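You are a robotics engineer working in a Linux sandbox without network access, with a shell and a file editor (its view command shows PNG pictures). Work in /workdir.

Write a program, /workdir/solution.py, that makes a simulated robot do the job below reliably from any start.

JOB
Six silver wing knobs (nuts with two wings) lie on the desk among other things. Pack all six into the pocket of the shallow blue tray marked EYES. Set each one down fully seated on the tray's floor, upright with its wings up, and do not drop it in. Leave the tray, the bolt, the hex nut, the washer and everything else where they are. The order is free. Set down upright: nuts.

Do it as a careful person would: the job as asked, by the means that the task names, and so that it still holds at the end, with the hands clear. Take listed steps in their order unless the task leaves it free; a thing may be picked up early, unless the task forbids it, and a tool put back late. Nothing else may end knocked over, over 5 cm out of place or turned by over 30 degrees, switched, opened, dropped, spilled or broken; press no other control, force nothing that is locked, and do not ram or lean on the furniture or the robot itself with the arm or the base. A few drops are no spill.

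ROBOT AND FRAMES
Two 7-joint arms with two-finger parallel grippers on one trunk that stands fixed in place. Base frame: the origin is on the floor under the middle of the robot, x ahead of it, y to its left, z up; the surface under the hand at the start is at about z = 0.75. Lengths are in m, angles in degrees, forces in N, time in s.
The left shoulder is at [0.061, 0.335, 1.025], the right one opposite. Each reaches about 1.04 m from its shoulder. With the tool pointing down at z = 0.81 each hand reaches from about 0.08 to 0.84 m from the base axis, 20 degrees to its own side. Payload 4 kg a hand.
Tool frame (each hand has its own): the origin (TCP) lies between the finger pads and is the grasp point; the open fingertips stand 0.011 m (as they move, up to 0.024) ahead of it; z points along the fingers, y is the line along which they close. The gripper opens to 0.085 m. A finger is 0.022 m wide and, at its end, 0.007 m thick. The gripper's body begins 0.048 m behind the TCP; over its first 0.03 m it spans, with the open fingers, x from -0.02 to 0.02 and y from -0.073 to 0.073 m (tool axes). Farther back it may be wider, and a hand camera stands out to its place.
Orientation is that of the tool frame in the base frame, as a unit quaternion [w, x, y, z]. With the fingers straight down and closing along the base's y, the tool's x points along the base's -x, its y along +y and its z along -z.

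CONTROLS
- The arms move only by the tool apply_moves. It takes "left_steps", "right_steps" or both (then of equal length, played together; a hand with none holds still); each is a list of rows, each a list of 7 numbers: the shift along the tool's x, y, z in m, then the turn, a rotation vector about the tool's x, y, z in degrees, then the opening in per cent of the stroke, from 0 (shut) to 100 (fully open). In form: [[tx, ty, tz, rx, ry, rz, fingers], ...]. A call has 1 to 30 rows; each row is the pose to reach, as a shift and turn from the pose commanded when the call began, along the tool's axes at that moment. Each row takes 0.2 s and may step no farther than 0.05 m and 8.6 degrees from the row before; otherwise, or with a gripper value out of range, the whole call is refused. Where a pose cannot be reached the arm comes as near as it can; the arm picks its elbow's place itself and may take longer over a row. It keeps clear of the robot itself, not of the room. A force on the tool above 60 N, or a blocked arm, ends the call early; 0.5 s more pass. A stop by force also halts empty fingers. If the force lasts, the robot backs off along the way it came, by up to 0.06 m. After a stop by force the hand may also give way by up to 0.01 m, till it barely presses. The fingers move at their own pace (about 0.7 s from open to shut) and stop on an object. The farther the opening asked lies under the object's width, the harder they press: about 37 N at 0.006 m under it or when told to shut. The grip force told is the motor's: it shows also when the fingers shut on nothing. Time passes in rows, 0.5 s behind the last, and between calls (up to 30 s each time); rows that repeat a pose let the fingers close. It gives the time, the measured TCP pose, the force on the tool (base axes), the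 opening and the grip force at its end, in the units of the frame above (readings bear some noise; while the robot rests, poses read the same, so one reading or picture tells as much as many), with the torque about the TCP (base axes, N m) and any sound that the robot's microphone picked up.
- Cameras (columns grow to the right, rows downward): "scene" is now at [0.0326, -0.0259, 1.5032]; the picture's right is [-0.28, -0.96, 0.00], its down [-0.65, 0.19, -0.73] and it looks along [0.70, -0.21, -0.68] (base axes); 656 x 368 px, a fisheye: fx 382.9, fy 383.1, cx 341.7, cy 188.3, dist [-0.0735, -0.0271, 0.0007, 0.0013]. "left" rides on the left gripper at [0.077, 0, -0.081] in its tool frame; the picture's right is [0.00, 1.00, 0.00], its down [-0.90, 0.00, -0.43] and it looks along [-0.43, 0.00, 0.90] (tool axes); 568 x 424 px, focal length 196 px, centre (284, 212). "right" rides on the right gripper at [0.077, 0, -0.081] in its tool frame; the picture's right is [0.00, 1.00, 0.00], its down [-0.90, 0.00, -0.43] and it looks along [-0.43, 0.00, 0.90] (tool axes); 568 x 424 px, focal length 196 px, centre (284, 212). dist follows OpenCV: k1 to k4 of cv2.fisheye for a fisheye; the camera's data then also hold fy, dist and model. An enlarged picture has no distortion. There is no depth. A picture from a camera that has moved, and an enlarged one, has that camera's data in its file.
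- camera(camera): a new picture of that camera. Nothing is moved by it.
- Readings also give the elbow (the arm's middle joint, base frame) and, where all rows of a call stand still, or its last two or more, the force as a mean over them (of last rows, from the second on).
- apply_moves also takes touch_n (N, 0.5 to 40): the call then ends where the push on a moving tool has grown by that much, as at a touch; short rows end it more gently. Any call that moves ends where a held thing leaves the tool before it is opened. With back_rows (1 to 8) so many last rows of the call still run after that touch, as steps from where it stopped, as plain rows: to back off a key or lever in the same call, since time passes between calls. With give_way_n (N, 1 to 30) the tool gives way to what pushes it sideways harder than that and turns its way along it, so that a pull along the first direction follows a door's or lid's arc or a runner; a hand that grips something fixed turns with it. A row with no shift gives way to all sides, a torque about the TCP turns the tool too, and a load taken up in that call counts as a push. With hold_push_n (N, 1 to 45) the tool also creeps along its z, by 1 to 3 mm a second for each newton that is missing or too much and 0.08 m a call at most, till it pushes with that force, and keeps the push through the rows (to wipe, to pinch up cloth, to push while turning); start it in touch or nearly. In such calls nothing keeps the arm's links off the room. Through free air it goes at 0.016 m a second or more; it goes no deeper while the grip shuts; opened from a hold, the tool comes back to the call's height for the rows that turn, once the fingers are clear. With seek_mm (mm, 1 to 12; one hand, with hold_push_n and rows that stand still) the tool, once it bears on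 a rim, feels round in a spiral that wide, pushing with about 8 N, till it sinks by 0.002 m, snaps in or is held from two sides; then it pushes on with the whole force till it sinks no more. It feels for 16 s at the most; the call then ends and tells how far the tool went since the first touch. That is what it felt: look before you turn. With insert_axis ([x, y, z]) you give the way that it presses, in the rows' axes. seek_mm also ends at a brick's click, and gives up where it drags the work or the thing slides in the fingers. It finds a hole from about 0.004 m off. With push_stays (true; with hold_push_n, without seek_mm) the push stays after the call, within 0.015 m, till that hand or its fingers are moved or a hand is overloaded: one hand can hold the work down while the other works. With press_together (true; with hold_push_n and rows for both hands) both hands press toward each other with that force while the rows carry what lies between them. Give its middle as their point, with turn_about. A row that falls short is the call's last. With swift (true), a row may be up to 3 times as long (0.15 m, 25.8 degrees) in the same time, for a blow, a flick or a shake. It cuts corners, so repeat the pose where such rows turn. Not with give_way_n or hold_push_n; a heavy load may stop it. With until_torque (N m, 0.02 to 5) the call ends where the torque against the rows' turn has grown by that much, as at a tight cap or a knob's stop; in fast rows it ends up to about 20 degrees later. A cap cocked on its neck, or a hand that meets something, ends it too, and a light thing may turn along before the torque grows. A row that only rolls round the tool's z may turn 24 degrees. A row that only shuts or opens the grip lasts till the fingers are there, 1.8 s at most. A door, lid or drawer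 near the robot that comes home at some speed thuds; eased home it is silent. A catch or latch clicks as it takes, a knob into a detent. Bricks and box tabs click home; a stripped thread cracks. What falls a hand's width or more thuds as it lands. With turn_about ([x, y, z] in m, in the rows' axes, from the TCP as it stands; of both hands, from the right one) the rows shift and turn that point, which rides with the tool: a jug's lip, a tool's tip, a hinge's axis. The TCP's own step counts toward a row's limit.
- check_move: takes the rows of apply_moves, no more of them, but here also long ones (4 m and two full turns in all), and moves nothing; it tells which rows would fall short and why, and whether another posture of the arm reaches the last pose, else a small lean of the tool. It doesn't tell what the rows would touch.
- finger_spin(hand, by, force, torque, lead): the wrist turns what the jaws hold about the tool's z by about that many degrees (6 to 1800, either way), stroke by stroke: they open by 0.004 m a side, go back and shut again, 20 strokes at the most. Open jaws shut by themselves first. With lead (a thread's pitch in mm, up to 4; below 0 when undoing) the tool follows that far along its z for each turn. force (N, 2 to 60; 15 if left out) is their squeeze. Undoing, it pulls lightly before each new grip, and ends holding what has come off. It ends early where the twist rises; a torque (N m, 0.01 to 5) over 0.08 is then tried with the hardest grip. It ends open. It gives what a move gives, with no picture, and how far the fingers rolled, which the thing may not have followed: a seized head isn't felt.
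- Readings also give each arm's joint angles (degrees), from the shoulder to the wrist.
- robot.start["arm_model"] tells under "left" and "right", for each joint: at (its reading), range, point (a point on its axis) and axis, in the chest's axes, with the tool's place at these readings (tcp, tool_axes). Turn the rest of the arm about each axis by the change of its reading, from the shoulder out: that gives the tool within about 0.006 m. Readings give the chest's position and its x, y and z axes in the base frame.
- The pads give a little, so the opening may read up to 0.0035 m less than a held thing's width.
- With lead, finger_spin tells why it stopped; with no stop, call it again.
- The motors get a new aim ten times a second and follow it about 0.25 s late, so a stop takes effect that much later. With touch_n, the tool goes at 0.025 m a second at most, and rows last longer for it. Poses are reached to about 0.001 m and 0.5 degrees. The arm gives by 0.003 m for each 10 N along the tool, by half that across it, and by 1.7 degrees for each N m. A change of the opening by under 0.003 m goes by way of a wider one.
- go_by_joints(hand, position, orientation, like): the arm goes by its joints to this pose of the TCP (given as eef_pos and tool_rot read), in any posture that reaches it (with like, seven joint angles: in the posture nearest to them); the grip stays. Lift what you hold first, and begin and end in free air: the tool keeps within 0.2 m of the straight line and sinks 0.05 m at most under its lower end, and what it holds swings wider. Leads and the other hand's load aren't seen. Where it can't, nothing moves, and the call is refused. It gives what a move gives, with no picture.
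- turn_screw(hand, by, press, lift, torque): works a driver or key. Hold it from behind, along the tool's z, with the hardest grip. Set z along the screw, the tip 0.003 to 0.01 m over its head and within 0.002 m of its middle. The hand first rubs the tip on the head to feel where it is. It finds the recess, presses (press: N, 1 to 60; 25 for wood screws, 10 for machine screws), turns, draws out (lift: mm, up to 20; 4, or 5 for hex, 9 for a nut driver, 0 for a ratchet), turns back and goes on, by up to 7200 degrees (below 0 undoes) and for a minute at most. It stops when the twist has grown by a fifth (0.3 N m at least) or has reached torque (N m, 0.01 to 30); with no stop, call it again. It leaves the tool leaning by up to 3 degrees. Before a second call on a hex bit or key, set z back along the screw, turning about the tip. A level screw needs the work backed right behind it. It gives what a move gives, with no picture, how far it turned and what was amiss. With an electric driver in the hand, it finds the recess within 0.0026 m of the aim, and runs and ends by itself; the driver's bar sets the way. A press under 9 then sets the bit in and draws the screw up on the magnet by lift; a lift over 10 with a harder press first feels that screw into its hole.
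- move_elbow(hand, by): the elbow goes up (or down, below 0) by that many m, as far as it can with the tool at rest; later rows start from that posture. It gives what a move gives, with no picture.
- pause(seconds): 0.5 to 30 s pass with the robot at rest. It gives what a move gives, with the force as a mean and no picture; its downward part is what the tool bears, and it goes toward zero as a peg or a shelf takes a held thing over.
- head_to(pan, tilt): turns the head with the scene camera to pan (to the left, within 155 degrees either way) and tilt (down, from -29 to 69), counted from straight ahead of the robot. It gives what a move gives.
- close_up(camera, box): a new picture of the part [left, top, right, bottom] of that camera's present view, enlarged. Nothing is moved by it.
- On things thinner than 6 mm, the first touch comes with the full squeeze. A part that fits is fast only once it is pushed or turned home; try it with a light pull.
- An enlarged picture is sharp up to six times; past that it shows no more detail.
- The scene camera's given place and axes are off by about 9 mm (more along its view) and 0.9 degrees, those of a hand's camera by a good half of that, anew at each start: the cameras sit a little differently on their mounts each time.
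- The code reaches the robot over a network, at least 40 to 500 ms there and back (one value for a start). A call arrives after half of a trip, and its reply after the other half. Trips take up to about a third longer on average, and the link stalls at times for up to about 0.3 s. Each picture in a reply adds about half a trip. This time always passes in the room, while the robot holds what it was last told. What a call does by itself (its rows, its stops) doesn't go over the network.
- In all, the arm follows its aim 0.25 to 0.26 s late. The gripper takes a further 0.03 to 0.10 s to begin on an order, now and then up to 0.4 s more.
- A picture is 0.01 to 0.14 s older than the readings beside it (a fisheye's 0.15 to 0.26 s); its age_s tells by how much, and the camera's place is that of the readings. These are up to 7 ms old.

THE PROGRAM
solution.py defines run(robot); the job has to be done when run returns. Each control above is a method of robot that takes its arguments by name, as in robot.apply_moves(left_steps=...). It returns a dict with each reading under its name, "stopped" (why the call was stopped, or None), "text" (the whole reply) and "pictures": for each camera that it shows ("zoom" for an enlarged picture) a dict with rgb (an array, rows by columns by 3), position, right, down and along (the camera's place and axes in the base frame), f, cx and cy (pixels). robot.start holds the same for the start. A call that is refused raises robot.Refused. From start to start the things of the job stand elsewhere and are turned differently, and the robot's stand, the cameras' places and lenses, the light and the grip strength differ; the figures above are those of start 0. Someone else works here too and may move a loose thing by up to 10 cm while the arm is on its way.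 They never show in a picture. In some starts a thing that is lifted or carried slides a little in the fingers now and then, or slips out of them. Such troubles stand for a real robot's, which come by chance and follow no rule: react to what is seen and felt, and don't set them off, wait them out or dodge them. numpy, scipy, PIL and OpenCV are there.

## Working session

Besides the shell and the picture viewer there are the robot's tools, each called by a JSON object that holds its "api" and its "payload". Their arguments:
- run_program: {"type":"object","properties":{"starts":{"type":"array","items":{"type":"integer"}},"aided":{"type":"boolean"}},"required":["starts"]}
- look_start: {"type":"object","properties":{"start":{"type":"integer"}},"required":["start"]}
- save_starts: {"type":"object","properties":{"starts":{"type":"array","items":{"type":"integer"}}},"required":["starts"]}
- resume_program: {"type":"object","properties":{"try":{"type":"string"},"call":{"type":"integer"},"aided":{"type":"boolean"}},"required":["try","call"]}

Start 0 reads:
time_s: 0.0
left_eef_pos: [0.5358, 0.0913, 0.9599]
left_tool_rot: [0.0, 0.0, 1.0, 0.0]
left_contact_force: [0.2, 0.0, 0.6]
left_moment: [-0.01, 0.0, 0.01]
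left_grip_width: 0.0851
left_grip_force: 0.0
left_joint angles: [11.6, 36.9, -27.2, 74.6, 16.7, 72.4, 140.9]
left_elbow: [0.3081, 0.2861, 1.3642]
right_eef_pos: [0.3797, -0.2595, 0.9603]
right_tool_rot: [0.0, 0.0, 1.0, 0.0]
right_contact_force: [0.4, 0.2, -0.8]
right_moment: [0.01, -0.03, -0.02]
right_grip_width: 0.085
right_grip_force: 0.0
right_joint angles: [-42.0, 22.3, -70.8, 112.8, 24.1, 61.7, 140.7]
right_elbow: [0.1695, -0.4398, 1.4176]
chest position: [-0.0, 0.0001, 1.0248]
chest axes: [[1.0, -0.0002, 0.0], [0.0002, 1.0, 0.0], [0.0, 0.0, 1.0]]
head pan, tilt: [-16.3, 42.9]
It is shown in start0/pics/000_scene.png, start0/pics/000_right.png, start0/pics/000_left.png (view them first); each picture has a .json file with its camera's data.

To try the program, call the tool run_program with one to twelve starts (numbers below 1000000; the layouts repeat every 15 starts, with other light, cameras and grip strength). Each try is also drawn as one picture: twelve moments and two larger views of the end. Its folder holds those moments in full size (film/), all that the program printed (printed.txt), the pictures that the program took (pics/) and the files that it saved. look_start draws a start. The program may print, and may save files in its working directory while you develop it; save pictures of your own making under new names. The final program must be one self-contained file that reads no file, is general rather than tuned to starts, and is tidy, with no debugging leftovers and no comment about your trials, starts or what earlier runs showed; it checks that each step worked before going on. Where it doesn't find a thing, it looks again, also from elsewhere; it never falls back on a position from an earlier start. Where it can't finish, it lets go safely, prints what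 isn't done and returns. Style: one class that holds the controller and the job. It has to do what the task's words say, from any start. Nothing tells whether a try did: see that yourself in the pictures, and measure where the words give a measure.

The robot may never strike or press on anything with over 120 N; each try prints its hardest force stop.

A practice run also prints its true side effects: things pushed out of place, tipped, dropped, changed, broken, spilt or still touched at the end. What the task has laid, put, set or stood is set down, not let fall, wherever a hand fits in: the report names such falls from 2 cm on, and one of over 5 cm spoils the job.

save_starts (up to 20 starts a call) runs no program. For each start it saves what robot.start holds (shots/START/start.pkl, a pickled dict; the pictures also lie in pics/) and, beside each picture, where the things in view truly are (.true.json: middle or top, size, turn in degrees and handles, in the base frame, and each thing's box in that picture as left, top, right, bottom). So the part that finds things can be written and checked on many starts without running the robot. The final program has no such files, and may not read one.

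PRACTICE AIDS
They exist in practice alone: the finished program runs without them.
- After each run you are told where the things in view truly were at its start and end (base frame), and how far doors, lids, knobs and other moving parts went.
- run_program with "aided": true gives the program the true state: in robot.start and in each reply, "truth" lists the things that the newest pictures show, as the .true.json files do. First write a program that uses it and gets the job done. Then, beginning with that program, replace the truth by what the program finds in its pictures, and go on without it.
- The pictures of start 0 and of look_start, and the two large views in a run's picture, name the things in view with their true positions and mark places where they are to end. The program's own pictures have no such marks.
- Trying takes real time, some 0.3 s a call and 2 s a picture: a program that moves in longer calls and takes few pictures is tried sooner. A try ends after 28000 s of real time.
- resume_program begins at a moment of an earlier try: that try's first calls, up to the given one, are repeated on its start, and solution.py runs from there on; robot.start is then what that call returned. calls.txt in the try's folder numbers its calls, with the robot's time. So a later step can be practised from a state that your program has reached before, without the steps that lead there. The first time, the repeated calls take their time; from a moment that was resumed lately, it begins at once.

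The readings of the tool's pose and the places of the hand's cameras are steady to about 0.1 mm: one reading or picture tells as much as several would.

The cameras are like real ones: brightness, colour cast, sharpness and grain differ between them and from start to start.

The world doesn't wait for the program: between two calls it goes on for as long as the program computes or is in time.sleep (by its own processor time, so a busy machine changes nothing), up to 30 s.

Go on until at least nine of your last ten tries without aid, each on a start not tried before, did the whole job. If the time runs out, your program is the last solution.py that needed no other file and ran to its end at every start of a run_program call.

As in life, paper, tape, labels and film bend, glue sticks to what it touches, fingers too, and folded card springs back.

```bash
cd /workdir; ls -laR . | head -50; cat start0/pics/*.json; nproc; free -g; python3 -c "import cv2, numpy, scipy; print(cv2.__version__, numpy.__version__, scipy.__version__)"
```

```text
.:
total 16
drwxr-xr-x  4 agent agent 4096 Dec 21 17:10 .
drwxr-xr-x 22 root  root  4096 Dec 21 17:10 ..
drwxr-xr-x  2 agent agent 4096 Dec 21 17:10 pics
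drwxr-xr-x  3 agent agent 4096 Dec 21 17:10 start0

./pics:
total 8
drwxr-xr-x 2 agent agent 4096 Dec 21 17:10 .
drwxr-xr-x 4 agent agent 4096 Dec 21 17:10 ..

./start0:
total 12
drwxr-xr-x 3 agent agent 4096 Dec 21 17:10 .
drwxr-xr-x 4 agent agent 4096 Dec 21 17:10 ..
drwxr-xr-x 2 agent agent 4096 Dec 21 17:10 pics

./start0/pics:
total 896
drwxr-xr-x 2 agent agent   4096 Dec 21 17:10 .
drwxr-xr-x 3 agent agent   4096 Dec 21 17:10 ..
-rw-r--r-- 1 agent agent    194 Jan  1  1970 000_left.json
-rw-r--r-- 1 agent agent 296616 Jan  1  1970 000_left.png
-rw-r--r-- 1 agent agent    197 Jan  1  1970 000_right.json
-rw-r--r-- 1 agent agent 283068 Jan  1  1970 000_right.png
-rw-r--r-- 1 agent agent    275 Jan  1  1970 000_scene.json
-rw-r--r-- 1 agent agent 308632 Jan  1  1970 000_scene.png
{"position": [0.4585, 0.0903, 1.0415], "right": [0.0003, 1.0, -0.003], "down": [0.9018, 0.001, 0.4322], "along": [0.4322, -0.0029, -0.9018], "f": 196.5, "cx": 284.0, "cy": 212.0, "age_s": 0.047}{"position": [0.3024, -0.2596, 1.0414], "right": [0.0004, 1.0, -0.0026], "down": [0.9018, 0.0008, 0.4322], "along": [0.4322, -0.0026, -0.9018], "f": 196.5, "cx": 284.0, "cy": 212.0, "age_s": 0.029}{"position": [0.0326, -0.0259, 1.5032], "right": [-0.2808, -0.9598, 0.0], "down": [-0.6528, 0.191, -0.733], "along": [0.7036, -0.2059, -0.6802], "f": 382.9, "cx": 341.7, "cy": 188.3, "fy": 383.1, "dist": [-0.0735, -0.0271, 0.0007, 0.0013], "model": "fisheye", "age_s": 0.185}2
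               total        used        free      shared  buff/cache   available
Mem:               3           0           3           0           0           3
Swap:              0           0           0
4.12.0 2.3.5 1.16.1
```

View /workdir/start0/pics/000_scene.png

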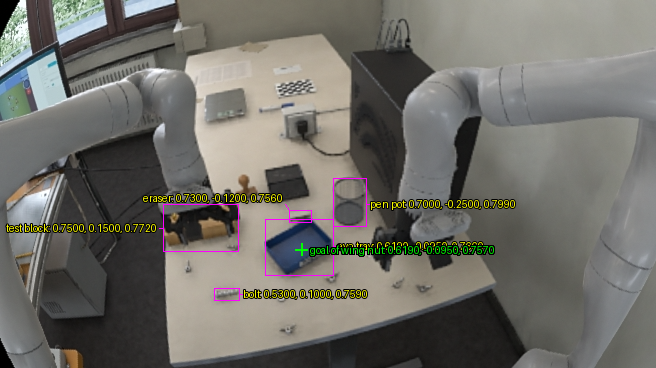

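View /workdir/start0/pics/000_right.png

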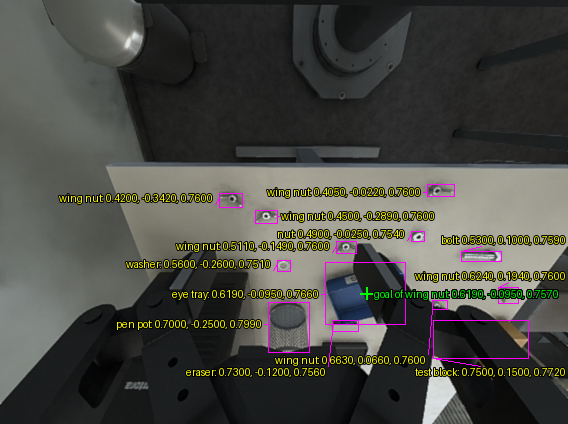

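View /workdir/start0/pics/000_left.png

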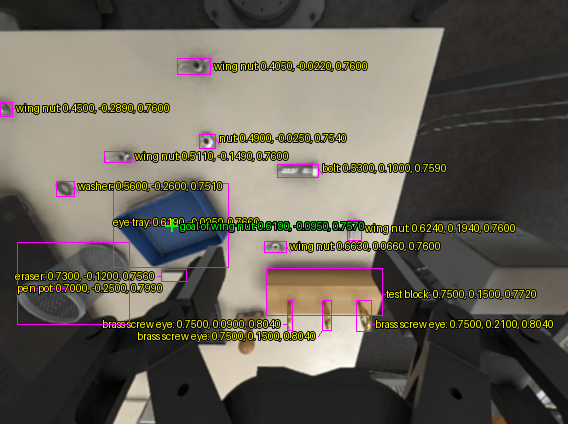

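{"api": "save_starts", "payload": {"starts": [0,1,2,3,4,5,6,7,8,9,10,11,12,13,14,15,16,17,18,19]}}

```text
shots/0: start.pkl, pics/000_scene.true.json, pics/000_right.true.json, pics/000_left.true.json
shots/1: start.pkl, pics/000_scene.true.json, pics/000_right.true.json, pics/000_left.true.json
shots/2: start.pkl, pics/000_scene.true.json, pics/000_right.true.json, pics/000_left.true.json
shots/3: start.pkl, pics/000_scene.true.json, pics/000_right.true.json, pics/000_left.true.json
shots/4: start.pkl, pics/000_scene.true.json, pics/000_right.true.json, pics/000_left.true.json
shots/5: start.pkl, pics/000_scene.true.json, pics/000_right.true.json, pics/000_left.true.json
shots/6: start.pkl, pics/000_scene.true.json, pics/000_right.true.json, pics/000_left.true.json
shots/7: start.pkl, pics/000_scene.true.json, pics/000_right.true.json, pics/000_left.true.json
shots/8: start.pkl, pics/000_scene.true.json, pics/000_right.true.json, pics/000_left.true.json
shots/9: start.pkl, pics/000_scene.true.json, pics/000_right.true.json, pics/000_left.true.json
shots/10: start.pkl, pics/000_scene.true.json, pics/000_right.true.json, pics/000_left.true.json
shots/11: start.pkl, pics/000_scene.true.json, pics/000_right.true.json, pics/000_left.true.json
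shots/12: start.pkl, pics/000_scene.true.json, pics/000_right.true.json, pics/000_left.true.json
shots/13: start.pkl, pics/000_scene.true.json, pics/000_right.true.json, pics/000_left.true.json
shots/14: start.pkl, pics/000_scene.true.json, pics/000_right.true.json, pics/000_left.true.json
shots/15: start.pkl, pics/000_scene.true.json, pics/000_right.true.json, pics/000_left.true.json
shots/16: start.pkl, pics/000_scene.true.json, pics/000_right.true.json, pics/000_left.true.json
shots/17: start.pkl, pics/000_scene.true.json, pics/000_right.true.json, pics/000_left.true.json
shots/18: start.pkl, pics/000_scene.true.json, pics/000_right.true.json, pics/000_left.true.json
shots/19: start.pkl, pics/000_scene.true.json, pics/000_right.true.json, pics/000_left.true.json
```

```bash
cd /workdir; ls shots/0 shots/0/pics; cat shots/0/pics/000_left.true.json; echo; python3 -c "
import pickle
s=pickle.load(open('shots/0/start.pkl','rb'))
for k,v in s.items():
    if k=='pictures':
        for c,p in v.items(): print(c,{a:(b if a!='rgb' else b.shape) for a,b in p.items()})
    else: print(k,repr(v))
"
```

```text
shots/0:
pics
start.pkl

shots/0/pics:
000_left.json
000_left.png
000_left.true.json
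000_right.json
000_right.png
000_right.true.json
000_scene.json
000_scene.png
000_scene.true.json
{"time_s": 0.0, "things": [{"name": "wing nut", "centre": [0.624, 0.194, 0.76], "size": [0.038, 0.012, 0.019], "yaw": 164.0, "tilt": 0, "foot_top_z": [0.75, 0.769], "box": [347, 220, 361, 240]}, {"name": "eye tray", "centre": [0.619, -0.095, 0.766], "size": [0.14, 0.1, 0.032], "yaw": -69.0, "tilt": 0, "foot_top_z": [0.75, 0.782], "box": [113, 183, 228, 267]}, {"name": "wing nut", "centre": [0.663, 0.066, 0.76], "size": [0.038, 0.012, 0.019], "yaw": 85.0, "tilt": 0, "foot_top_z": [0.75, 0.769], "box": [264, 241, 286, 252]}, {"name": "wing nut", "centre": [0.405, -0.022, 0.76], "size": [0.038, 0.012, 0.019], "yaw": -81.0, "tilt": 0, "foot_top_z": [0.75, 0.769], "box": [177, 58, 210, 74]}, {"name": "wing nut", "centre": [0.511, -0.149, 0.76], "size": [0.038, 0.012, 0.019], "yaw": -78.0, "tilt": 0, "foot_top_z": [0.75, 0.769], "box": [104, 151, 131, 162]}, {"name": "wing nut", "centre": [0.45, -0.289, 0.76], "size": [0.038, 0.012, 0.019], "yaw": 108.0, "tilt": 0, "foot_top_z": [0.75, 0.769], "box": [0, 102, 12, 116]}, {"name": "wing nut", "centre": [0.42, -0.342, 0.76], "size": [0.038, 0.012, 0.019], "yaw": 64.0, "tilt": 0, "foot_top_z": [0.75, 0.769]}, {"name": "bolt", "centre": [0.53, 0.1, 0.759], "size": [0.058, 0.02, 0.017], "yaw": -90.0, "tilt": 0, "foot_top_z": [0.75, 0.767], "box": [277, 164, 318, 177]}, {"name": "nut", "centre": [0.49, -0.025, 0.754], "size": [0.019, 0.016, 0.008], "yaw": -90.0, "tilt": 0, "foot_top_z": [0.75, 0.758], "box": [199, 134, 215, 148]}, {"name": "brass screw eye", "centre": [0.75, 0.09, 0.804], "size": [0.009, 0.036, 0.085], "yaw": -90.0, "tilt": 0, "foot_top_z": [0.762, 0.846], "box": [287, 300, 292, 330]}, {"name": "brass screw eye", "centre":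 [0.75, 0.15, 0.804], "size": [0.009, 0.036, 0.085], "yaw": -90.0, "tilt": 0, "foot_top_z": [0.762, 0.846], "box": [322, 300, 331, 330]}, {"name": "washer", "centre": [0.56, -0.26, 0.751], "size": [0.024, 0.024, 0.003], "yaw": -90.0, "tilt": 0, "foot_top_z": [0.75, 0.753], "box": [56, 181, 74, 196]}, {"name": "brass screw eye", "centre": [0.75, 0.21, 0.804], "size": [0.009, 0.036, 0.085], "yaw": -90.0, "tilt": 0, "foot_top_z": [0.762, 0.846], "box": [356, 300, 371, 331]}, {"name": "test block", "centre": [0.75, 0.15, 0.772], "size": [0.2, 0.07, 0.045], "yaw": -90.0, "tilt": 0, "foot_top_z": [0.75, 0.795], "box": [266, 268, 382, 315]}, {"name": "eraser", "centre": [0.73, -0.12, 0.756], "size": [0.055, 0.022, 0.012], "yaw": -90.0, "tilt": 0, "foot_top_z": [0.75, 0.762], "box": [161, 269, 186, 281]}, {"name": "pen pot", "centre": [0.7, -0.25, 0.799], "size": [0.08, 0.08, 0.098], "yaw": -90.0, "tilt": 0, "foot_top_z": [0.75, 0.848], "box": [17, 242, 129, 324]}]}
stopped None
text 'time_s: 0.0\nleft_eef_pos: [0.5358, 0.0913, 0.9599]\nleft_tool_rot: [0.0, 0.0, 1.0, 0.0]\nleft_contact_force: [0.2, 0.0, 0.6]\nleft_moment: [-0.01, 0.0, 0.01]\nleft_grip_width: 0.0851\nleft_grip_force: 0.0\nleft_joint angles: [11.6, 36.9, -27.2, 74.6, 16.7, 72.4, 140.9]\nleft_elbow: [0.3081, 0.2861, 1.3642]\nright_eef_pos: [0.3797, -0.2595, 0.9603]\nright_tool_rot: [0.0, 0.0, 1.0, 0.0]\nright_contact_force: [0.4, 0.2, -0.8]\nright_moment: [0.01, -0.03, -0.02]\nright_grip_width: 0.085\nright_grip_force: 0.0\nright_joint angles: [-42.0, 22.3, -70.8, 112.8, 24.1, 61.7, 140.7]\nright_elbow: [0.1695, -0.4398, 1.4176]\nchest position: [-0.0, 0.0001, 1.0248]\nchest axes: [[1.0, -0.0002, 0.0], [0.0002, 1.0, 0.0], [0.0, 0.0, 1.0]]\nhead pan, tilt: [-16.3, 42.9]'
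time_s 0.0
left_eef_pos [0.5358, 0.0913, 0.9599]
left_tool_rot [0.0, 0.0, 1.0, 0.0]
left_contact_force [0.2, 0.0, 0.6]
left_moment [-0.01, 0.0, 0.01]
left_grip_width 0.0851
left_grip_force 0.0
left_joint angles [11.6, 36.9, -27.2, 74.6, 16.7, 72.4, 140.9]
left_elbow [0.3081, 0.2861, 1.3642]
right_eef_pos [0.3797, -0.2595, 0.9603]
right_tool_rot [0.0, 0.0, 1.0, 0.0]
right_contact_force [0.4, 0.2, -0.8]
right_moment [0.01, -0.03, -0.02]
right_grip_width 0.085
right_grip_force 0.0
right_joint angles [-42.0, 22.3, -70.8, 112.8, 24.1, 61.7, 140.7]
right_elbow [0.1695, -0.4398, 1.4176]
chest position [-0.0, 0.0001, 1.0248]
chest axes [[1.0, -0.0002, 0.0], [0.0002, 1.0, 0.0], [0.0, 0.0, 1.0]]
head pan, tilt [-16.3, 42.9]
scene {'position': array([ 0.0326, -0.0259,  1.5032]), 'right': array([-0.2808, -0.9598,  0.    ]), 'down': array([-0.6528,  0.191 , -0.733 ]), 'along': array([ 0.7036, -0.2059, -0.6802]), 'f': 382.9, 'cx': 341.7, 'cy': 188.3, 'fy': 383.1, 'dist': array([-0.0735, -0.0271,  0.0007,  0.0013]), 'model': 'fisheye', 'age_s': 0.185, 'rgb': (368, 656, 3)}
right {'position': array([ 0.3024, -0.2596,  1.0414]), 'right': array([ 4.0e-04,  1.0e+00, -2.6e-03]), 'down': array([9.018e-01, 8.000e-04, 4.322e-01]), 'along': array([ 0.4322, -0.0026, -0.9018]), 'f': 196.5, 'cx': 284.0, 'cy': 212.0, 'age_s': 0.029, 'rgb': (424, 568, 3)}
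left {'position': array([0.4585, 0.0903, 1.0415]), 'right': array([ 3.e-04,  1.e+00, -3.e-03]), 'down': array([0.9018, 0.001 , 0.4322]), 'along': array([ 0.4322, -0.0029, -0.9018]), 'f': 196.5, 'cx': 284.0, 'cy': 212.0, 'age_s': 0.047, 'rgb': (424, 568, 3)}
arm_model {'left': {'at': [11.57, 36.94, -27.18, 74.56, 16.75, 72.38, 140.92], 'range': [[-175.0, 175.0], [-126.0, 126.0], [-175.0, 175.0], [2.0, 145.0], [-175.0, 175.0], [-117.0, 117.0], [-175.0, 175.0]], 'point': [[0.06, 0.33, -0.1284], [0.0611, 0.3353, 0.0], [0.1862, 0.3162, 0.1681], [0.3067, 0.2857, 0.338], [0.4575, 0.1554, 0.2767], [0.5358, 0.0916, 0.2447], [0.5357, 0.0914, 0.0772]], 'axis': [[0.0, 0.0, -1.0], [0.2005, 0.9797, 0.0], [0.5888, -0.1205, 0.7992], [0.536, 0.7983, -0.2746], [0.7399, -0.6009, -0.3025], [0.6304, 0.7762, 0.0], [0.0002, -0.0001, -1.0]], 'slides': [False, False, False, False, False, False, False], 'tcp': [0.5357, 0.0914, -0.0648], 'tool_axes': [[-1.0, 0.0001, -0.0002], [0.0001, 1.0, -0.0001], [0.0002, -0.0001, -1.0]]}, 'right': {'at': [-41.98, 22.34, -70.79, 112.79, 24.06, 61.71, 140.67], 'range': [[-175.0, 175.0], [-126.0, 126.0], [-175.0, 175.0], [2.0, 145.0], [-175.0, 175.0], [-117.0, 117.0], [-175.0, 175.0]], 'point': [[0.06, -0.33, -0.1284], [0.0564, -0.334, 0.0], [0.1116, -0.3922, 0.1946], [0.1683, -0.4404, 0.3915], [0.3076, -0.3188, 0.2951], [0.3797, -0.2596, 0.2449], [0.3796, -0.2594, 0.0774]], 'axis': [[0.0, 0.0, 1.0], [0.6689, 0.7434, 0.0], [-0.2826, 0.2542, -0.9249], [-0.4293, 0.8288, 0.3589], [-0.6815, -0.558, 0.4735], [-0.6336, 0.7736, -0.0002], [-0.0005, -0.0002, 1.0]], 'slides': [False, False, False, False, False, False, False], 'tcp': [0.3797, -0.2594, -0.0646], 'tool_axes': [[-1.0, 0.0002, -0.0005], [0.0002, 1.0, 0.0002], [0.0005, 0.0002, -1.0]]}}
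```

```bash
cd /workdir; mkdir -p dev; cat > dev/list.py <<'E'
import json,pickle,glob,numpy as np
def truth(s):
    th=[]
    for c in ['scene','left','right']:
        for t in json.load(open(f'/workdir/shots/{s}/pics/000_{c}.true.json'))['things']:
            if not any(u['name']==t['name'] and u['centre']==t['centre'] for u in th): th.append(t)
    return th
if __name__=='__main__':
  for s in range(20):
    st=pickle.load(open(f'/workdir/shots/{s}/start.pkl','rb'))
    print('==',s,st['left_eef_pos'],st['right_eef_pos'],st['left_tool_rot'],st['head pan, tilt'],st['chest position'])
    for t in sorted(truth(s),key=lambda t:t['name']):
        if t['name']=='brass screw eye':continue
        print('   ',t['name'],t['centre'],t['size'],t['yaw'],t['tilt'],t['foot_top_z'])
E
python3 dev/list.py
```

```text
== 0 [0.5358, 0.0913, 0.9599] [0.3797, -0.2595, 0.9603] [0.0, 0.0, 1.0, 0.0] [-16.3, 42.9] [-0.0, 0.0001, 1.0248]
    bolt [0.53, 0.1, 0.759] [0.058, 0.02, 0.017] -90.0 0 [0.75, 0.767]
    eraser [0.73, -0.12, 0.756] [0.055, 0.022, 0.012] -90.0 0 [0.75, 0.762]
    eye tray [0.619, -0.095, 0.766] [0.14, 0.1, 0.032] -69.0 0 [0.75, 0.782]
    nut [0.49, -0.025, 0.754] [0.019, 0.016, 0.008] -90.0 0 [0.75, 0.758]
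    pen pot [0.7, -0.25, 0.799] [0.08, 0.08, 0.098] -90.0 0 [0.75, 0.848]
    test block [0.75, 0.15, 0.772] [0.2, 0.07, 0.045] -90.0 0 [0.75, 0.795]
    washer [0.56, -0.26, 0.751] [0.024, 0.024, 0.003] -90.0 0 [0.75, 0.753]
    wing nut [0.624, 0.194, 0.76] [0.038, 0.012, 0.019] 164.0 0 [0.75, 0.769]
    wing nut [0.663, 0.066, 0.76] [0.038, 0.012, 0.019] 85.0 0 [0.75, 0.769]
    wing nut [0.405, -0.022, 0.76] [0.038, 0.012, 0.019] -81.0 0 [0.75, 0.769]
    wing nut [0.511, -0.149, 0.76] [0.038, 0.012, 0.019] -78.0 0 [0.75, 0.769]
    wing nut [0.45, -0.289, 0.76] [0.038, 0.012, 0.019] 108.0 0 [0.75, 0.769]
    wing nut [0.42, -0.342, 0.76] [0.038, 0.012, 0.019] 64.0 0 [0.75, 0.769]
== 1 [0.5155, 0.1717, 0.97] [0.4332, -0.3289, 1.0551] [0.0, 0.0, 1.0, 0.0] [-1.6, 53.2] [-0.0, -0.0001, 1.0248]
    bolt [0.48, 0.05, 0.759] [0.058, 0.02, 0.017] -90.0 0 [0.75, 0.767]
    eye tray [0.559, -0.104, 0.766] [0.14, 0.1, 0.032] 136.0 0 [0.75, 0.782]
    nut [0.44, -0.075, 0.754] [0.019, 0.016, 0.008] -90.0 0 [0.75, 0.758]
    test block [0.7, 0.1, 0.772] [0.2, 0.07, 0.045] -90.0 0 [0.75, 0.795]
    vision computer [0.702, -0.46, 0.934] [0.17, 0.375, 0.368] -90.0 0 [0.75, 1.118]Traceback (most recent call last):
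  File "/workdir/dev/list.py", line 14, in <module>
    print('   ',t['name'],t['centre'],t['size'],t['yaw'],t['tilt'],t['foot_top_z'])
                                      ~^^^^^^^^
KeyError: 'size'
```

```bash
cd /workdir; python3 -c "
from PIL import Image
for name,ss in [('a',range(0,8)),('b',range(8,16))]:
    W=Image.new('RGB',(656*2,368*4))
    for i,s in enumerate(ss):
        W.paste(Image.open(f'shots/{s}/pics/000_scene.png'),((i%2)*656,(i//2)*368))
    W.save(f'dev/m_{name}.png')
"
```

```text
(no output)
```

```bash
cd /workdir; sed -i "s/print('   ',t\['name'\].*/print('   ',*[v for k,v in t.items() if k not in ('box',)])/" dev/list.py; python3 dev/list.py | grep -v -e "test block" -e "vision comp" | head -230
```

```text
== 0 [0.5358, 0.0913, 0.9599] [0.3797, -0.2595, 0.9603] [0.0, 0.0, 1.0, 0.0] [-16.3, 42.9] [-0.0, 0.0001, 1.0248]
    bolt [0.53, 0.1, 0.759] [0.058, 0.02, 0.017] -90.0 0 [0.75, 0.767]
    eraser [0.73, -0.12, 0.756] [0.055, 0.022, 0.012] -90.0 0 [0.75, 0.762]
    eye tray [0.619, -0.095, 0.766] [0.14, 0.1, 0.032] -69.0 0 [0.75, 0.782]
    nut [0.49, -0.025, 0.754] [0.019, 0.016, 0.008] -90.0 0 [0.75, 0.758]
    pen pot [0.7, -0.25, 0.799] [0.08, 0.08, 0.098] -90.0 0 [0.75, 0.848]
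    washer [0.56, -0.26, 0.751] [0.024, 0.024, 0.003] -90.0 0 [0.75, 0.753]
    wing nut [0.624, 0.194, 0.76] [0.038, 0.012, 0.019] 164.0 0 [0.75, 0.769]
    wing nut [0.663, 0.066, 0.76] [0.038, 0.012, 0.019] 85.0 0 [0.75, 0.769]
    wing nut [0.405, -0.022, 0.76] [0.038, 0.012, 0.019] -81.0 0 [0.75, 0.769]
    wing nut [0.511, -0.149, 0.76] [0.038, 0.012, 0.019] -78.0 0 [0.75, 0.769]
    wing nut [0.45, -0.289, 0.76] [0.038, 0.012, 0.019] 108.0 0 [0.75, 0.769]
    wing nut [0.42, -0.342, 0.76] [0.038, 0.012, 0.019] 64.0 0 [0.75, 0.769]
== 1 [0.5155, 0.1717, 0.97] [0.4332, -0.3289, 1.0551] [0.0, 0.0, 1.0, 0.0] [-1.6, 53.2] [-0.0, -0.0001, 1.0248]
    bolt [0.48, 0.05, 0.759] [0.058, 0.02, 0.017] -90.0 0 [0.75, 0.767]
    eye tray [0.559, -0.104, 0.766] [0.14, 0.1, 0.032] 136.0 0 [0.75, 0.782]
    nut [0.44, -0.075, 0.754] [0.019, 0.016, 0.008] -90.0 0 [0.75, 0.758]
    washer [0.51, -0.31, 0.751] [0.024, 0.024, 0.003] -90.0 0 [0.75, 0.753]
    wing nut [0.37, 0.141, 0.76] [0.038, 0.012, 0.019] 119.0 0 [0.75, 0.769]
    wing nut [0.6, 0.119, 0.76] [0.038, 0.012, 0.019] 9.0 0 [0.75, 0.769]
    wing nut [0.408, 0.037, 0.76] [0.038, 0.012, 0.019] 12.0 0 [0.75, 0.769]
    wing nut [0.481, -0.341, 0.76] [0.038, 0.012, 0.019] -4.0 0 [0.75, 0.769]
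    wing nut [0.379, -0.076, 0.76] [0.038, 0.012, 0.019] -59.0 0 [0.75, 0.769]
    wing nut [0.403, -0.342, 0.76] [0.038, 0.012, 0.019] -108.0 0 [0.75, 0.769]
== 2 [0.5276, 0.1299, 1.0048] [0.4913, -0.2325, 1.0076] [0.0, 0.0, 1.0, 0.0] [13.7, 60.3] [-0.0, -0.0002, 1.0248]
    bolt [0.58, 0.1, 0.759] [0.058, 0.02, 0.017] -90.0 0 [0.75, 0.767]
    eye tray [0.667, -0.051, 0.766] [0.14, 0.1, 0.032] -26.0 0 [0.75, 0.782]
    nut [0.54, -0.025, 0.754] [0.019, 0.016, 0.008] -90.0 0 [0.75, 0.758]
    pen pot [0.75, -0.25, 0.799] [0.08, 0.08, 0.098] -90.0 0 [0.75, 0.848]
    washer [0.61, -0.26, 0.751] [0.024, 0.024, 0.003] -90.0 0 [0.75, 0.753]
    wing nut [0.646, 0.203, 0.76] [0.038, 0.012, 0.019] 125.0 0 [0.75, 0.769]
    wing nut [0.534, 0.063, 0.76] [0.038, 0.012, 0.019] 118.0 0 [0.75, 0.769]
    wing nut [0.562, -0.191, 0.76] [0.038, 0.012, 0.019] 30.0 0 [0.75, 0.769]
    wing nut [0.457, 0.141, 0.76] [0.038, 0.012, 0.019] -76.0 0 [0.75, 0.769]
    wing nut [0.462, -0.1, 0.76] [0.038, 0.012, 0.019] 84.0 0 [0.75, 0.769]
    wing nut [0.493, -0.383, 0.76] [0.038, 0.012, 0.019] -13.0 0 [0.75, 0.769]
== 3 [0.4936, 0.2267, 0.975] [0.4708, -0.2718, 1.0337] [0.0, 0.0, 1.0, 0.0] [6.7, 68.8] [-0.0002, -0.0001, 1.0249]
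    bolt [0.48, 0.1, 0.759] [0.058, 0.02, 0.017] -90.0 0 [0.75, 0.767]
    eye tray [0.584, -0.04, 0.766] [0.14, 0.1, 0.032] 99.0 0 [0.75, 0.782]
    pen pot [0.65, -0.25, 0.799] [0.08, 0.08, 0.098] -90.0 0 [0.75, 0.848]
    washer [0.51, -0.26, 0.751] [0.024, 0.024, 0.003] -90.0 0 [0.75, 0.753]
    wing nut [0.514, 0.166, 0.76] [0.038, 0.012, 0.019] 28.0 0 [0.75, 0.769]
    wing nut [0.426, 0.219, 0.76] [0.038, 0.012, 0.019] 146.0 0 [0.75, 0.769]
    wing nut [0.416, 0.018, 0.76] [0.038, 0.012, 0.019] -88.0 0 [0.75, 0.769]
    wing nut [0.385, -0.064, 0.76] [0.038, 0.012, 0.019] 125.0 0 [0.75, 0.769]
    wing nut [0.559, -0.199, 0.76] [0.038, 0.012, 0.019] 7.0 0 [0.75, 0.769]
    wing nut [0.406, -0.303, 0.76] [0.038, 0.012, 0.019] 100.0 0 [0.75, 0.769]
== 4 [0.5414, 0.3075, 0.9922] [0.5152, -0.1734, 1.0058] [0.001, 0.0, 1.0, 0.0] [-10.5, 49.8] [0.0, -0.0001, 1.025]
    bolt [0.53, 0.15, 0.759] [0.058, 0.02, 0.017] -90.0 0 [0.75, 0.767]
    eye tray [0.626, 0.041, 0.766] [0.14, 0.1, 0.032] -171.0 0 [0.75, 0.782]
    nut [0.49, 0.025, 0.754] [0.019, 0.016, 0.008] -90.0 0 [0.75, 0.758]
    pen pot [0.7, -0.2, 0.799] [0.08, 0.08, 0.098] -90.0 0 [0.75, 0.848]
    washer [0.56, -0.21, 0.751] [0.024, 0.024, 0.003] -90.0 0 [0.75, 0.753]
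    wing nut [0.466, 0.191, 0.76] [0.038, 0.012, 0.019] 86.0 0 [0.75, 0.769]
    wing nut [0.524, 0.231, 0.76] [0.038, 0.012, 0.019] -16.0 0 [0.75, 0.769]
    wing nut [0.437, 0.131, 0.76] [0.038, 0.012, 0.019] -154.0 0 [0.75, 0.769]
    wing nut [0.515, -0.138, 0.76] [0.038, 0.012, 0.019] -98.0 0 [0.75, 0.769]
    wing nut [0.436, -0.234, 0.76] [0.038, 0.012, 0.019] -43.0 0 [0.75, 0.769]
    wing nut [0.461, -0.1, 0.76] [0.038, 0.012, 0.019] 59.0 0 [0.75, 0.769]
== 5 [0.4593, 0.5864, 1.0511] [0.508, -0.3904, 1.0227] [0.0, 0.0, 1.0, 0.0] [-26.0, 52.6] [0.0, 0.0, 1.0249]
    capture button [0.375, 0.58, 0.784] [[0.375, 0.58, 0.786]] slides [0.0, 0.0, -1.0] -0.0 [0.0, 0.002]
    eraser [0.73, -0.17, 0.756] [0.055, 0.022, 0.012] -90.0 0 [0.75, 0.762]
    eye tray [0.545, -0.175, 0.766] [0.14, 0.1, 0.032] -172.0 0 [0.75, 0.782]
    nut [0.49, -0.075, 0.754] [0.019, 0.016, 0.008] -90.0 0 [0.75, 0.758]
    nut tub [0.682, 0.847, 0.792] [0.113, 0.113, 0.085] -90.0 0 [0.75, 0.835]
    peg stand [0.594, 0.846, 0.792] [0.072, 0.072, 0.085] -76.0 0 [0.75, 0.835]
    pen pot [0.7, -0.3, 0.799] [0.08, 0.08, 0.098] -90.0 0 [0.75, 0.848]
    washer [0.56, -0.31, 0.751] [0.024, 0.024, 0.003] -90.0 0 [0.75, 0.753]
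    wing nut [0.591, 0.084, 0.76] [0.038, 0.012, 0.019] 5.0 0 [0.75, 0.769]
    wing nut [0.478, 0.021, 0.76] [0.038, 0.012, 0.019] -177.0 0 [0.75, 0.769]
    wing nut [0.414, -0.01, 0.76] [0.038, 0.012, 0.019] 62.0 0 [0.75, 0.769]
    wing nut [0.607, 0.003, 0.76] [0.038, 0.012, 0.019] -29.0 0 [0.75, 0.769]
    wing nut [0.621, -0.339, 0.76] [0.038, 0.012, 0.019] -53.0 0 [0.75, 0.769]
    wing nut [0.51, -0.291, 0.76] [0.038, 0.012, 0.019] 21.0 0 [0.75, 0.769]
== 6 [0.5251, 0.1396, 1.022] [0.5635, -0.296, 0.9615] [0.0, 0.0, 1.0, 0.0] [-15.0, 38.0] [-0.0001, -0.0001, 1.0248]
    bolt [0.53, 0.05, 0.759] [0.058, 0.02, 0.017] -90.0 0 [0.75, 0.767]
    eraser [0.73, -0.17, 0.756] [0.055, 0.022, 0.012] -90.0 0 [0.75, 0.762]
    eye tray [0.59, -0.08, 0.766] [0.14, 0.1, 0.032] -90.0 0 [0.75, 0.782]
    nut [0.49, -0.075, 0.754] [0.019, 0.016, 0.008] -90.0 0 [0.75, 0.758]
    pen pot [0.7, -0.3, 0.799] [0.08, 0.08, 0.098] -90.0 0 [0.75, 0.848]
    washer [0.56, -0.31, 0.751] [0.024, 0.024, 0.003] -90.0 0 [0.75, 0.753]
    wing nut [0.571, 0.198, 0.76] [0.038, 0.012, 0.019] 143.0 0 [0.75, 0.769]
    wing nut [0.438, -0.017, 0.76] [0.038, 0.012, 0.019] -117.0 0 [0.75, 0.769]
    wing nut [0.483, -0.036, 0.76] [0.038, 0.012, 0.019] -141.0 0 [0.75, 0.769]
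    wing nut [0.414, -0.074, 0.76] [0.038, 0.012, 0.019] 57.0 0 [0.75, 0.769]
    wing nut [0.547, -0.208, 0.76] [0.038, 0.012, 0.019] 81.0 0 [0.75, 0.769]
    wing nut [0.427, -0.404, 0.76] [0.038, 0.012, 0.019] -174.0 0 [0.75, 0.769]
== 7 [0.515, 0.2641, 1.0087] [0.5161, -0.1701, 1.0179] [0.0, 0.0, 1.0, 0.0] [5.7, 65.1] [0.0002, 0.0, 1.0247]
    bolt [0.53, 0.15, 0.759] [0.058, 0.02, 0.017] -90.0 0 [0.75, 0.767]
    eye tray [0.602, 0.045, 0.766] [0.14, 0.1, 0.032] 1.0 0 [0.75, 0.782]
    nut [0.49, 0.025, 0.754] [0.019, 0.016, 0.008] -90.0 0 [0.75, 0.758]
    pen pot [0.7, -0.2, 0.799] [0.08, 0.08, 0.098] -90.0 0 [0.75, 0.848]
    washer [0.56, -0.21, 0.751] [0.024, 0.024, 0.003] -90.0 0 [0.75, 0.753]
    wing nut [0.519, 0.221, 0.76] [0.038, 0.012, 0.019] -165.0 0 [0.75, 0.769]
    wing nut [0.616, 0.158, 0.76] [0.038, 0.012, 0.019] -65.0 0 [0.75, 0.769]
    wing nut [0.455, -0.091, 0.76] [0.038, 0.012, 0.019] -92.0 0 [0.75, 0.769]
    wing nut [0.483, 0.064, 0.76] [0.038, 0.012, 0.019] 33.0 0 [0.75, 0.769]
    wing nut [0.404, -0.162, 0.76] [0.038, 0.012, 0.019] 88.0 0 [0.75, 0.769]
    wing nut [0.604, -0.129, 0.76] [0.038, 0.012, 0.019] 2.0 0 [0.75, 0.769]
== 8 [0.4844, 0.2467, 1.0432] [0.4962, -0.2221, 1.0296] [0.0, 0.0, 1.0, 0.0] [-3.1, 34.1] [0.0001, -0.0001, 1.0248]
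    bolt [0.53, 0.1, 0.759] [0.058, 0.02, 0.017] -90.0 0 [0.75, 0.767]
    eraser [0.73, -0.12, 0.756] [0.055, 0.022, 0.012] -90.0 0 [0.75, 0.762]
    eye tray [0.581, -0.051, 0.766] [0.14, 0.1, 0.032] 103.0 0 [0.75, 0.782]
    nut [0.49, -0.025, 0.754] [0.019, 0.016, 0.008] -90.0 0 [0.75, 0.758]
    pen pot [0.7, -0.25, 0.799] [0.08, 0.08, 0.098] -90.0 0 [0.75, 0.848]
    washer [0.56, -0.26, 0.751] [0.024, 0.024, 0.003] -90.0 0 [0.75, 0.753]
    wing nut [0.649, 0.16, 0.76] [0.038, 0.012, 0.019] 78.0 0 [0.75, 0.769]
    wing nut [0.397, 0.098, 0.76] [0.038, 0.012, 0.019] 112.0 0 [0.75, 0.769]
    wing nut [0.55, 0.185, 0.76] [0.038, 0.012, 0.019] 107.0 0 [0.75, 0.769]
    wing nut [0.476, 0.013, 0.76] [0.038, 0.012, 0.019] -157.0 0 [0.75, 0.769]
    wing nut [0.567, -0.217, 0.76] [0.038, 0.012, 0.019] 12.0 0 [0.75, 0.769]
    wing nut [0.609, -0.265, 0.76] [0.038, 0.012, 0.019] 131.0 0 [0.75, 0.769]
== 9 [0.483, 0.2486, 0.9889] [0.4772, -0.2606, 1.0164] [0.0, 0.0, 1.0, 0.0] [8.2, 49.1] [0.0, 0.0002, 1.025]
    bolt [0.53, 0.15, 0.759] [0.058, 0.02, 0.017] -90.0 0 [0.75, 0.767]
    eye tray [0.644, 0.064, 0.766] [0.14, 0.1, 0.032] -86.0 0 [0.75, 0.782]
    nut [0.49, 0.025, 0.754] [0.019, 0.016, 0.008] -90.0 0 [0.75, 0.758]
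    pen pot [0.7, -0.2, 0.799] [0.08, 0.08, 0.098] -90.0 0 [0.75, 0.848]
    washer [0.56, -0.21, 0.751] [0.024, 0.024, 0.003] -90.0 0 [0.75, 0.753]
    wing nut [0.57, 0.287, 0.76] [0.038, 0.012, 0.019] 53.0 0 [0.75, 0.769]
    wing nut [0.42, 0.145, 0.76] [0.038, 0.012, 0.019] 45.0 0 [0.75, 0.769]
    wing nut [0.512, -0.021, 0.76] [0.038, 0.012, 0.019] -126.0 0 [0.75, 0.769]
    wing nut [0.46, -0.104, 0.76] [0.038, 0.012, 0.019] -143.0 0 [0.75, 0.769]
    wing nut [0.453, -0.319, 0.76] [0.038, 0.012, 0.019] -36.0 0 [0.75, 0.769]
    wing nut [0.565, -0.085, 0.76] [0.038, 0.012, 0.019] -8.0 0 [0.75, 0.769]
== 10 [0.4323, 0.1569, 1.0522] [0.4907, -0.2335, 1.0156] [0.0, 0.0, 1.0, 0.0] [7.2, 48.8] [-0.0, 0.0001, 1.0249]
    bolt [0.68, 0.15, 0.759] [0.058, 0.02, 0.017] -90.0 0 [0.75, 0.767]
    eye tray [0.777, 0.012, 0.766] [0.14, 0.1, 0.032] 115.0 0 [0.75, 0.782]
    nut [0.64, 0.025, 0.754] [0.019, 0.016, 0.008] -90.0 0 [0.75, 0.758]
    pen pot [0.85, -0.2, 0.799] [0.08, 0.08, 0.098] -90.0 0 [0.75, 0.848]
    washer [0.71, -0.21, 0.751] [0.024, 0.024, 0.003] -90.0 0 [0.75, 0.753]
    wing nut [0.81, 0.161, 0.76] [0.038, 0.012, 0.019] 149.0 0 [0.75, 0.769]
    wing nut [0.626, 0.19, 0.76] [0.038, 0.012, 0.019] -31.0 0 [0.75, 0.769]
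    wing nut [0.679, 0.232, 0.76] [0.038, 0.012, 0.019] 113.0 0 [0.75, 0.769]
    wing nut [0.651, -0.04, 0.76] [0.038, 0.012, 0.019] 72.0 0 [0.75, 0.769]
    wing nut [0.642, -0.111, 0.76] [0.038, 0.012, 0.019] 108.0 0 [0.75, 0.769]
    wing nut [0.681, -0.307, 0.76] [0.038, 0.012, 0.019] 12.0 0 [0.75, 0.769]
== 11 [0.5218, 0.1514, 1.0171] [0.4487, -0.307, 1.0315] [0.0, 0.0, 1.0, 0.0] [-3.8, 68.8] [0.0001, -0.0002, 1.0248]
    bolt [0.53, 0.05, 0.759] [0.058, 0.02, 0.017] -90.0 0 [0.75, 0.767]
    eye tray [0.596, -0.114, 0.766] [0.14, 0.1, 0.032] 165.0 0 [0.75, 0.782]
    nut [0.49, -0.075, 0.754] [0.019, 0.016, 0.008] -90.0 0 [0.75, 0.758]
    pen pot [0.7, -0.3, 0.799] [0.08, 0.08, 0.098] -90.0 0 [0.75, 0.848]
    washer [0.56, -0.31, 0.751] [0.024, 0.024, 0.003] -90.0 0 [0.75, 0.753]
    wing nut [0.442, 0.038, 0.76] [0.038, 0.012, 0.019] 4.0 0 [0.75, 0.769]
    wing nut [0.602, 0.164, 0.76] [0.038, 0.012, 0.019] -47.0 0 [0.75, 0.769]
    wing nut [0.653, 0.012, 0.76] [0.038, 0.012, 0.019] 61.0 0 [0.75, 0.769]
    wing nut [0.435, -0.086, 0.76] [0.038, 0.012, 0.019] 109.0 0 [0.75, 0.769]
    wing nut [0.508, -0.405, 0.76] [0.038, 0.012, 0.019] 83.0 0 [0.75, 0.769]
    wing nut [0.595, -0.274, 0.76] [0.038, 0.012, 0.019] 55.0 0 [0.75, 0.769]
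== 12 [0.5055, 0.1995, 0.9882] [0.4888, -0.2375, 0.9965] [0.0, 0.0, 1.0, 0.0] [9.5, 37.4] [-0.0, 0.0001, 1.0248]
    bolt [0.58, 0.15, 0.759] [0.058, 0.02, 0.017] -90.0 0 [0.75, 0.767]
    eye tray [0.691, 0.084, 0.766] [0.14, 0.1, 0.032] 100.0 0 [0.75, 0.782]
    nut [0.54, 0.025, 0.754] [0.019, 0.016, 0.008] -90.0 0 [0.75, 0.758]
    pen pot [0.75, -0.2, 0.799] [0.08, 0.08, 0.098] -90.0 0 [0.75, 0.848]
    washer [0.61, -0.21, 0.751] [0.024, 0.024, 0.003] -90.0 0 [0.75, 0.753]
    wing nut [0.51, 0.278, 0.76] [0.038, 0.012, 0.019] 54.0 0 [0.75, 0.769]
    wing nut [0.71, 0.243, 0.76] [0.038, 0.012, 0.019] 3.0 0 [0.75, 0.769]
    wing nut [0.472, 0.104, 0.76] [0.038, 0.012, 0.019] 123.0 0 [0.75, 0.769]
    wing nut [0.521, -0.217, 0.76] [0.038, 0.012, 0.019] -48.0 0 [0.75, 0.769]
    wing nut [0.511, -0.027, 0.76] [0.038, 0.012, 0.019] 147.0 0 [0.75, 0.769]
    wing nut [0.562, -0.326, 0.76] [0.038, 0.012, 0.019] 140.0 0 [0.75, 0.769]
== 13 [0.4937, 0.2271, 1.0245] [0.4916, -0.2317, 1.0226] [0.0, 0.0, 1.0, 0.0] [-23.6, 54.9] [0.0, -0.0, 1.0248]
    bolt [0.58, 0.15, 0.759] [0.058, 0.02, 0.017] -90.0 0 [0.75, 0.767]
    eye tray [0.695, 0.015, 0.766] [0.14, 0.1, 0.032] 89.0 0 [0.75, 0.782]
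    nut [0.54, 0.025, 0.754] [0.019, 0.016, 0.008] -90.0 0 [0.75, 0.758]
    pen pot [0.75, -0.2, 0.799] [0.08, 0.08, 0.098] -90.0 0 [0.75, 0.848]
    washer [0.61, -0.21, 0.751] [0.024, 0.024, 0.003] -90.0 0 [0.75, 0.753]
    wing nut [0.604, 0.234, 0.76] [0.038, 0.012, 0.019] 70.0 0 [0.75, 0.769]
    wing nut [0.522, 0.175, 0.76] [0.038, 0.012, 0.019] -117.0 0 [0.75, 0.769]
    wing nut [0.482, 0.013, 0.76] [0.038, 0.012, 0.019] -118.0 0 [0.75, 0.769]
    wing nut [0.45, -0.256, 0.76] [0.038, 0.012, 0.019] -149.0 0 [0.75, 0.769]
    wing nut [0.55, -0.341, 0.76] [0.038, 0.012, 0.019] 103.0 0 [0.75, 0.769]
    wing nut [0.583, -0.098, 0.76] [0.038, 0.012, 0.019] -103.0 0 [0.75, 0.769]
== 14 [0.4582, 0.0404, 0.9984] [0.5123, -0.3273, 0.978] [0.0, 0.0, 1.0, 0.0] [-29.4, 32.1] [0.0, 0.0, 1.0249]
    bolt [0.58, 0.05, 0.759] [0.058, 0.02, 0.017] -90.0 0 [0.75, 0.767]
    eraser [0.78, -0.17, 0.756] [0.055, 0.022, 0.012] -90.0 0 [0.75, 0.762]
    eye tray [0.69, -0.089, 0.766] [0.14, 0.1, 0.032] -101.0 0 [0.75, 0.782]
    nut [0.54, -0.075, 0.754] [0.019, 0.016, 0.008] -90.0 0 [0.75, 0.758]
    pen pot [0.75, -0.3, 0.799] [0.08, 0.08, 0.098] -90.0 0 [0.75, 0.848]
    washer [0.61, -0.31, 0.751] [0.024, 0.024, 0.003] -90.0 0 [0.75, 0.753]
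    wing nut [0.597, -0.12, 0.76] [0.038, 0.012, 0.019] -113.0 0 [0.75, 0.769]
    wing nut [0.699, 0.077, 0.76] [0.038, 0.012, 0.019] -5.0 0 [0.75, 0.769]
    wing nut [0.498, -0.036, 0.76] [0.038, 0.012, 0.019] 132.0 0 [0.75, 0.769]
    wing nut [0.45, -0.352, 0.76] [0.038, 0.012, 0.019] 133.0 0 [0.75, 0.769]
    wing nut [0.536, -0.161, 0.76] [0.038, 0.012, 0.019] 142.0 0 [0.75, 0.769]
    wing nut [0.487, -0.218, 0.76] [0.038, 0.012, 0.019] -145.0 0 [0.75, 0.769]
== 15 [0.4552, 0.5925, 1.0587] [0.4684, -0.2751, 1.0443] [0.0, 0.0, 1.0, 0.0] [-31.5, 68.8] [0.0001, -0.0001, 1.0249]
    capture button [0.375, 0.63, 0.784] [[0.375, 0.63, 0.786]] slides [0.0, 0.0, -1.0] -0.0 [0.0, 0.002]
    eraser [0.73, -0.12, 0.756] [0.055, 0.022, 0.012] -90.0 0 [0.75, 0.762]
    eye tray [0.619, -0.095, 0.766] [0.14, 0.1, 0.032] -69.0 0 [0.75, 0.782]
    nut [0.49, -0.025, 0.754] [0.019, 0.016, 0.008] -90.0 0 [0.75, 0.758]
    peg stand [0.594, 0.896, 0.792] [0.072, 0.072, 0.085] -76.0 0 [0.75, 0.835]
    pen pot [0.7, -0.25, 0.799] [0.08, 0.08, 0.098] -90.0 0 [0.75, 0.848]
    washer [0.56, -0.26, 0.751] [0.024, 0.024, 0.003] -90.0 0 [0.75, 0.753]
    wing nut [0.624, 0.194, 0.76] [0.038, 0.012, 0.019] 164.0 0 [0.75, 0.769]
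    wing nut [0.663, 0.066, 0.76] [0.038, 0.012, 0.019] 85.0 0 [0.75, 0.769]
    wing nut [0.405, -0.022, 0.76] [0.038, 0.012, 0.019] -81.0 0 [0.75, 0.769]
    wing nut [0.511, -0.149, 0.76] [0.038, 0.012, 0.019] -78.0 0 [0.75, 0.769]
    wing nut [0.45, -0.289, 0.76] [0.038, 0.012, 0.019] 108.0 0 [0.75, 0.769]
    wing nut [0.42, -0.342, 0.76] [0.038, 0.012, 0.019] 64.0 0 [0.75, 0.769]
== 16 [0.4546, 0.0695, 1.03] [0.4541, -0.2986, 1.05] [0.0, 0.0, 1.0, 0.0] [-11.0, 62.0] [0.0001, -0.0, 1.0247]
    bolt [0.48, 0.05, 0.759] [0.058, 0.02, 0.017] -90.0 0 [0.75, 0.767]
    eye tray [0.559, -0.104, 0.766] [0.14, 0.1, 0.032] 136.0 0 [0.75, 0.782]
    nut [0.44, -0.075, 0.754] [0.019, 0.016, 0.008] -90.0 0 [0.75, 0.758]
    pen pot [0.65, -0.3, 0.799] [0.08, 0.08, 0.098] -90.0 0 [0.75, 0.848]
    washer [0.51, -0.31, 0.751] [0.024, 0.024, 0.003] -90.0 0 [0.75, 0.753]
    wing nut [0.37, 0.141, 0.76] [0.038, 0.012, 0.019] 119.0 0 [0.75, 0.769]
    wing nut [0.6, 0.119, 0.76] [0.038, 0.012, 0.019] 9.0 0 [0.75, 0.769]
    wing nut [0.408, 0.037, 0.76] [0.038, 0.012, 0.019] 12.0 0 [0.75, 0.769]
    wing nut [0.481, -0.341, 0.76] [0.038, 0.012, 0.019] -4.0 0 [0.75, 0.769]
    wing nut [0.379, -0.076, 0.76] [0.038, 0.012, 0.019] -59.0 0 [0.75, 0.769]
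    wing nut [0.403, -0.342, 0.76] [0.038, 0.012, 0.019] -108.0 0 [0.75, 0.769]
== 17 [0.5268, 0.1335, 0.9867] [0.4922, -0.2307, 1.0459] [0.0, 0.0, 1.0, 0.0] [-1.9, 68.0] [0.0001, -0.0001, 1.0248]
    bolt [0.58, 0.1, 0.759] [0.058, 0.02, 0.017] -90.0 0 [0.75, 0.767]
    eye tray [0.667, -0.051, 0.766] [0.14, 0.1, 0.032] -26.0 0 [0.75, 0.782]
    nut [0.54, -0.025, 0.754] [0.019, 0.016, 0.008] -90.0 0 [0.75, 0.758]
    pen pot [0.75, -0.25, 0.799] [0.08, 0.08, 0.098] -90.0 0 [0.75, 0.848]
    washer [0.61, -0.26, 0.751] [0.024, 0.024, 0.003] -90.0 0 [0.75, 0.753]
    wing nut [0.646, 0.203, 0.76] [0.038, 0.012, 0.019] 125.0 0 [0.75, 0.769]
    wing nut [0.534, 0.063, 0.76] [0.038, 0.012, 0.019] 117.0 0 [0.75, 0.769]
    wing nut [0.562, -0.191, 0.76] [0.038, 0.012, 0.019] 29.0 0 [0.75, 0.769]
    wing nut [0.457, 0.141, 0.76] [0.038, 0.012, 0.019] -77.0 0 [0.75, 0.769]
    wing nut [0.462, -0.1, 0.76] [0.038, 0.012, 0.019] 84.0 0 [0.75, 0.769]
    wing nut [0.493, -0.383, 0.76] [0.038, 0.012, 0.019] -13.0 0 [0.75, 0.769]
== 18 [0.5151, 0.1734, 1.0262] [0.4942, -0.226, 0.9869] [0.0, 0.0, 1.0, 0.0] [-18.7, 51.4] [0.0001, 0.0001, 1.0247]
    bolt [0.48, 0.1, 0.759] [0.058, 0.02, 0.017] -90.0 0 [0.75, 0.767]
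    eraser [0.68, -0.12, 0.756] [0.055, 0.022, 0.012] -90.0 0 [0.75, 0.762]
    eye tray [0.584, -0.04, 0.766] [0.14, 0.1, 0.032] 99.0 0 [0.75, 0.782]
    nut [0.44, -0.025, 0.754] [0.019, 0.016, 0.008] -90.0 0 [0.75, 0.758]
    pen pot [0.65, -0.25, 0.799] [0.08, 0.08, 0.098] -90.0 0 [0.75, 0.848]
    washer [0.51, -0.26, 0.751] [0.024, 0.024, 0.003] -90.0 0 [0.75, 0.753]
```

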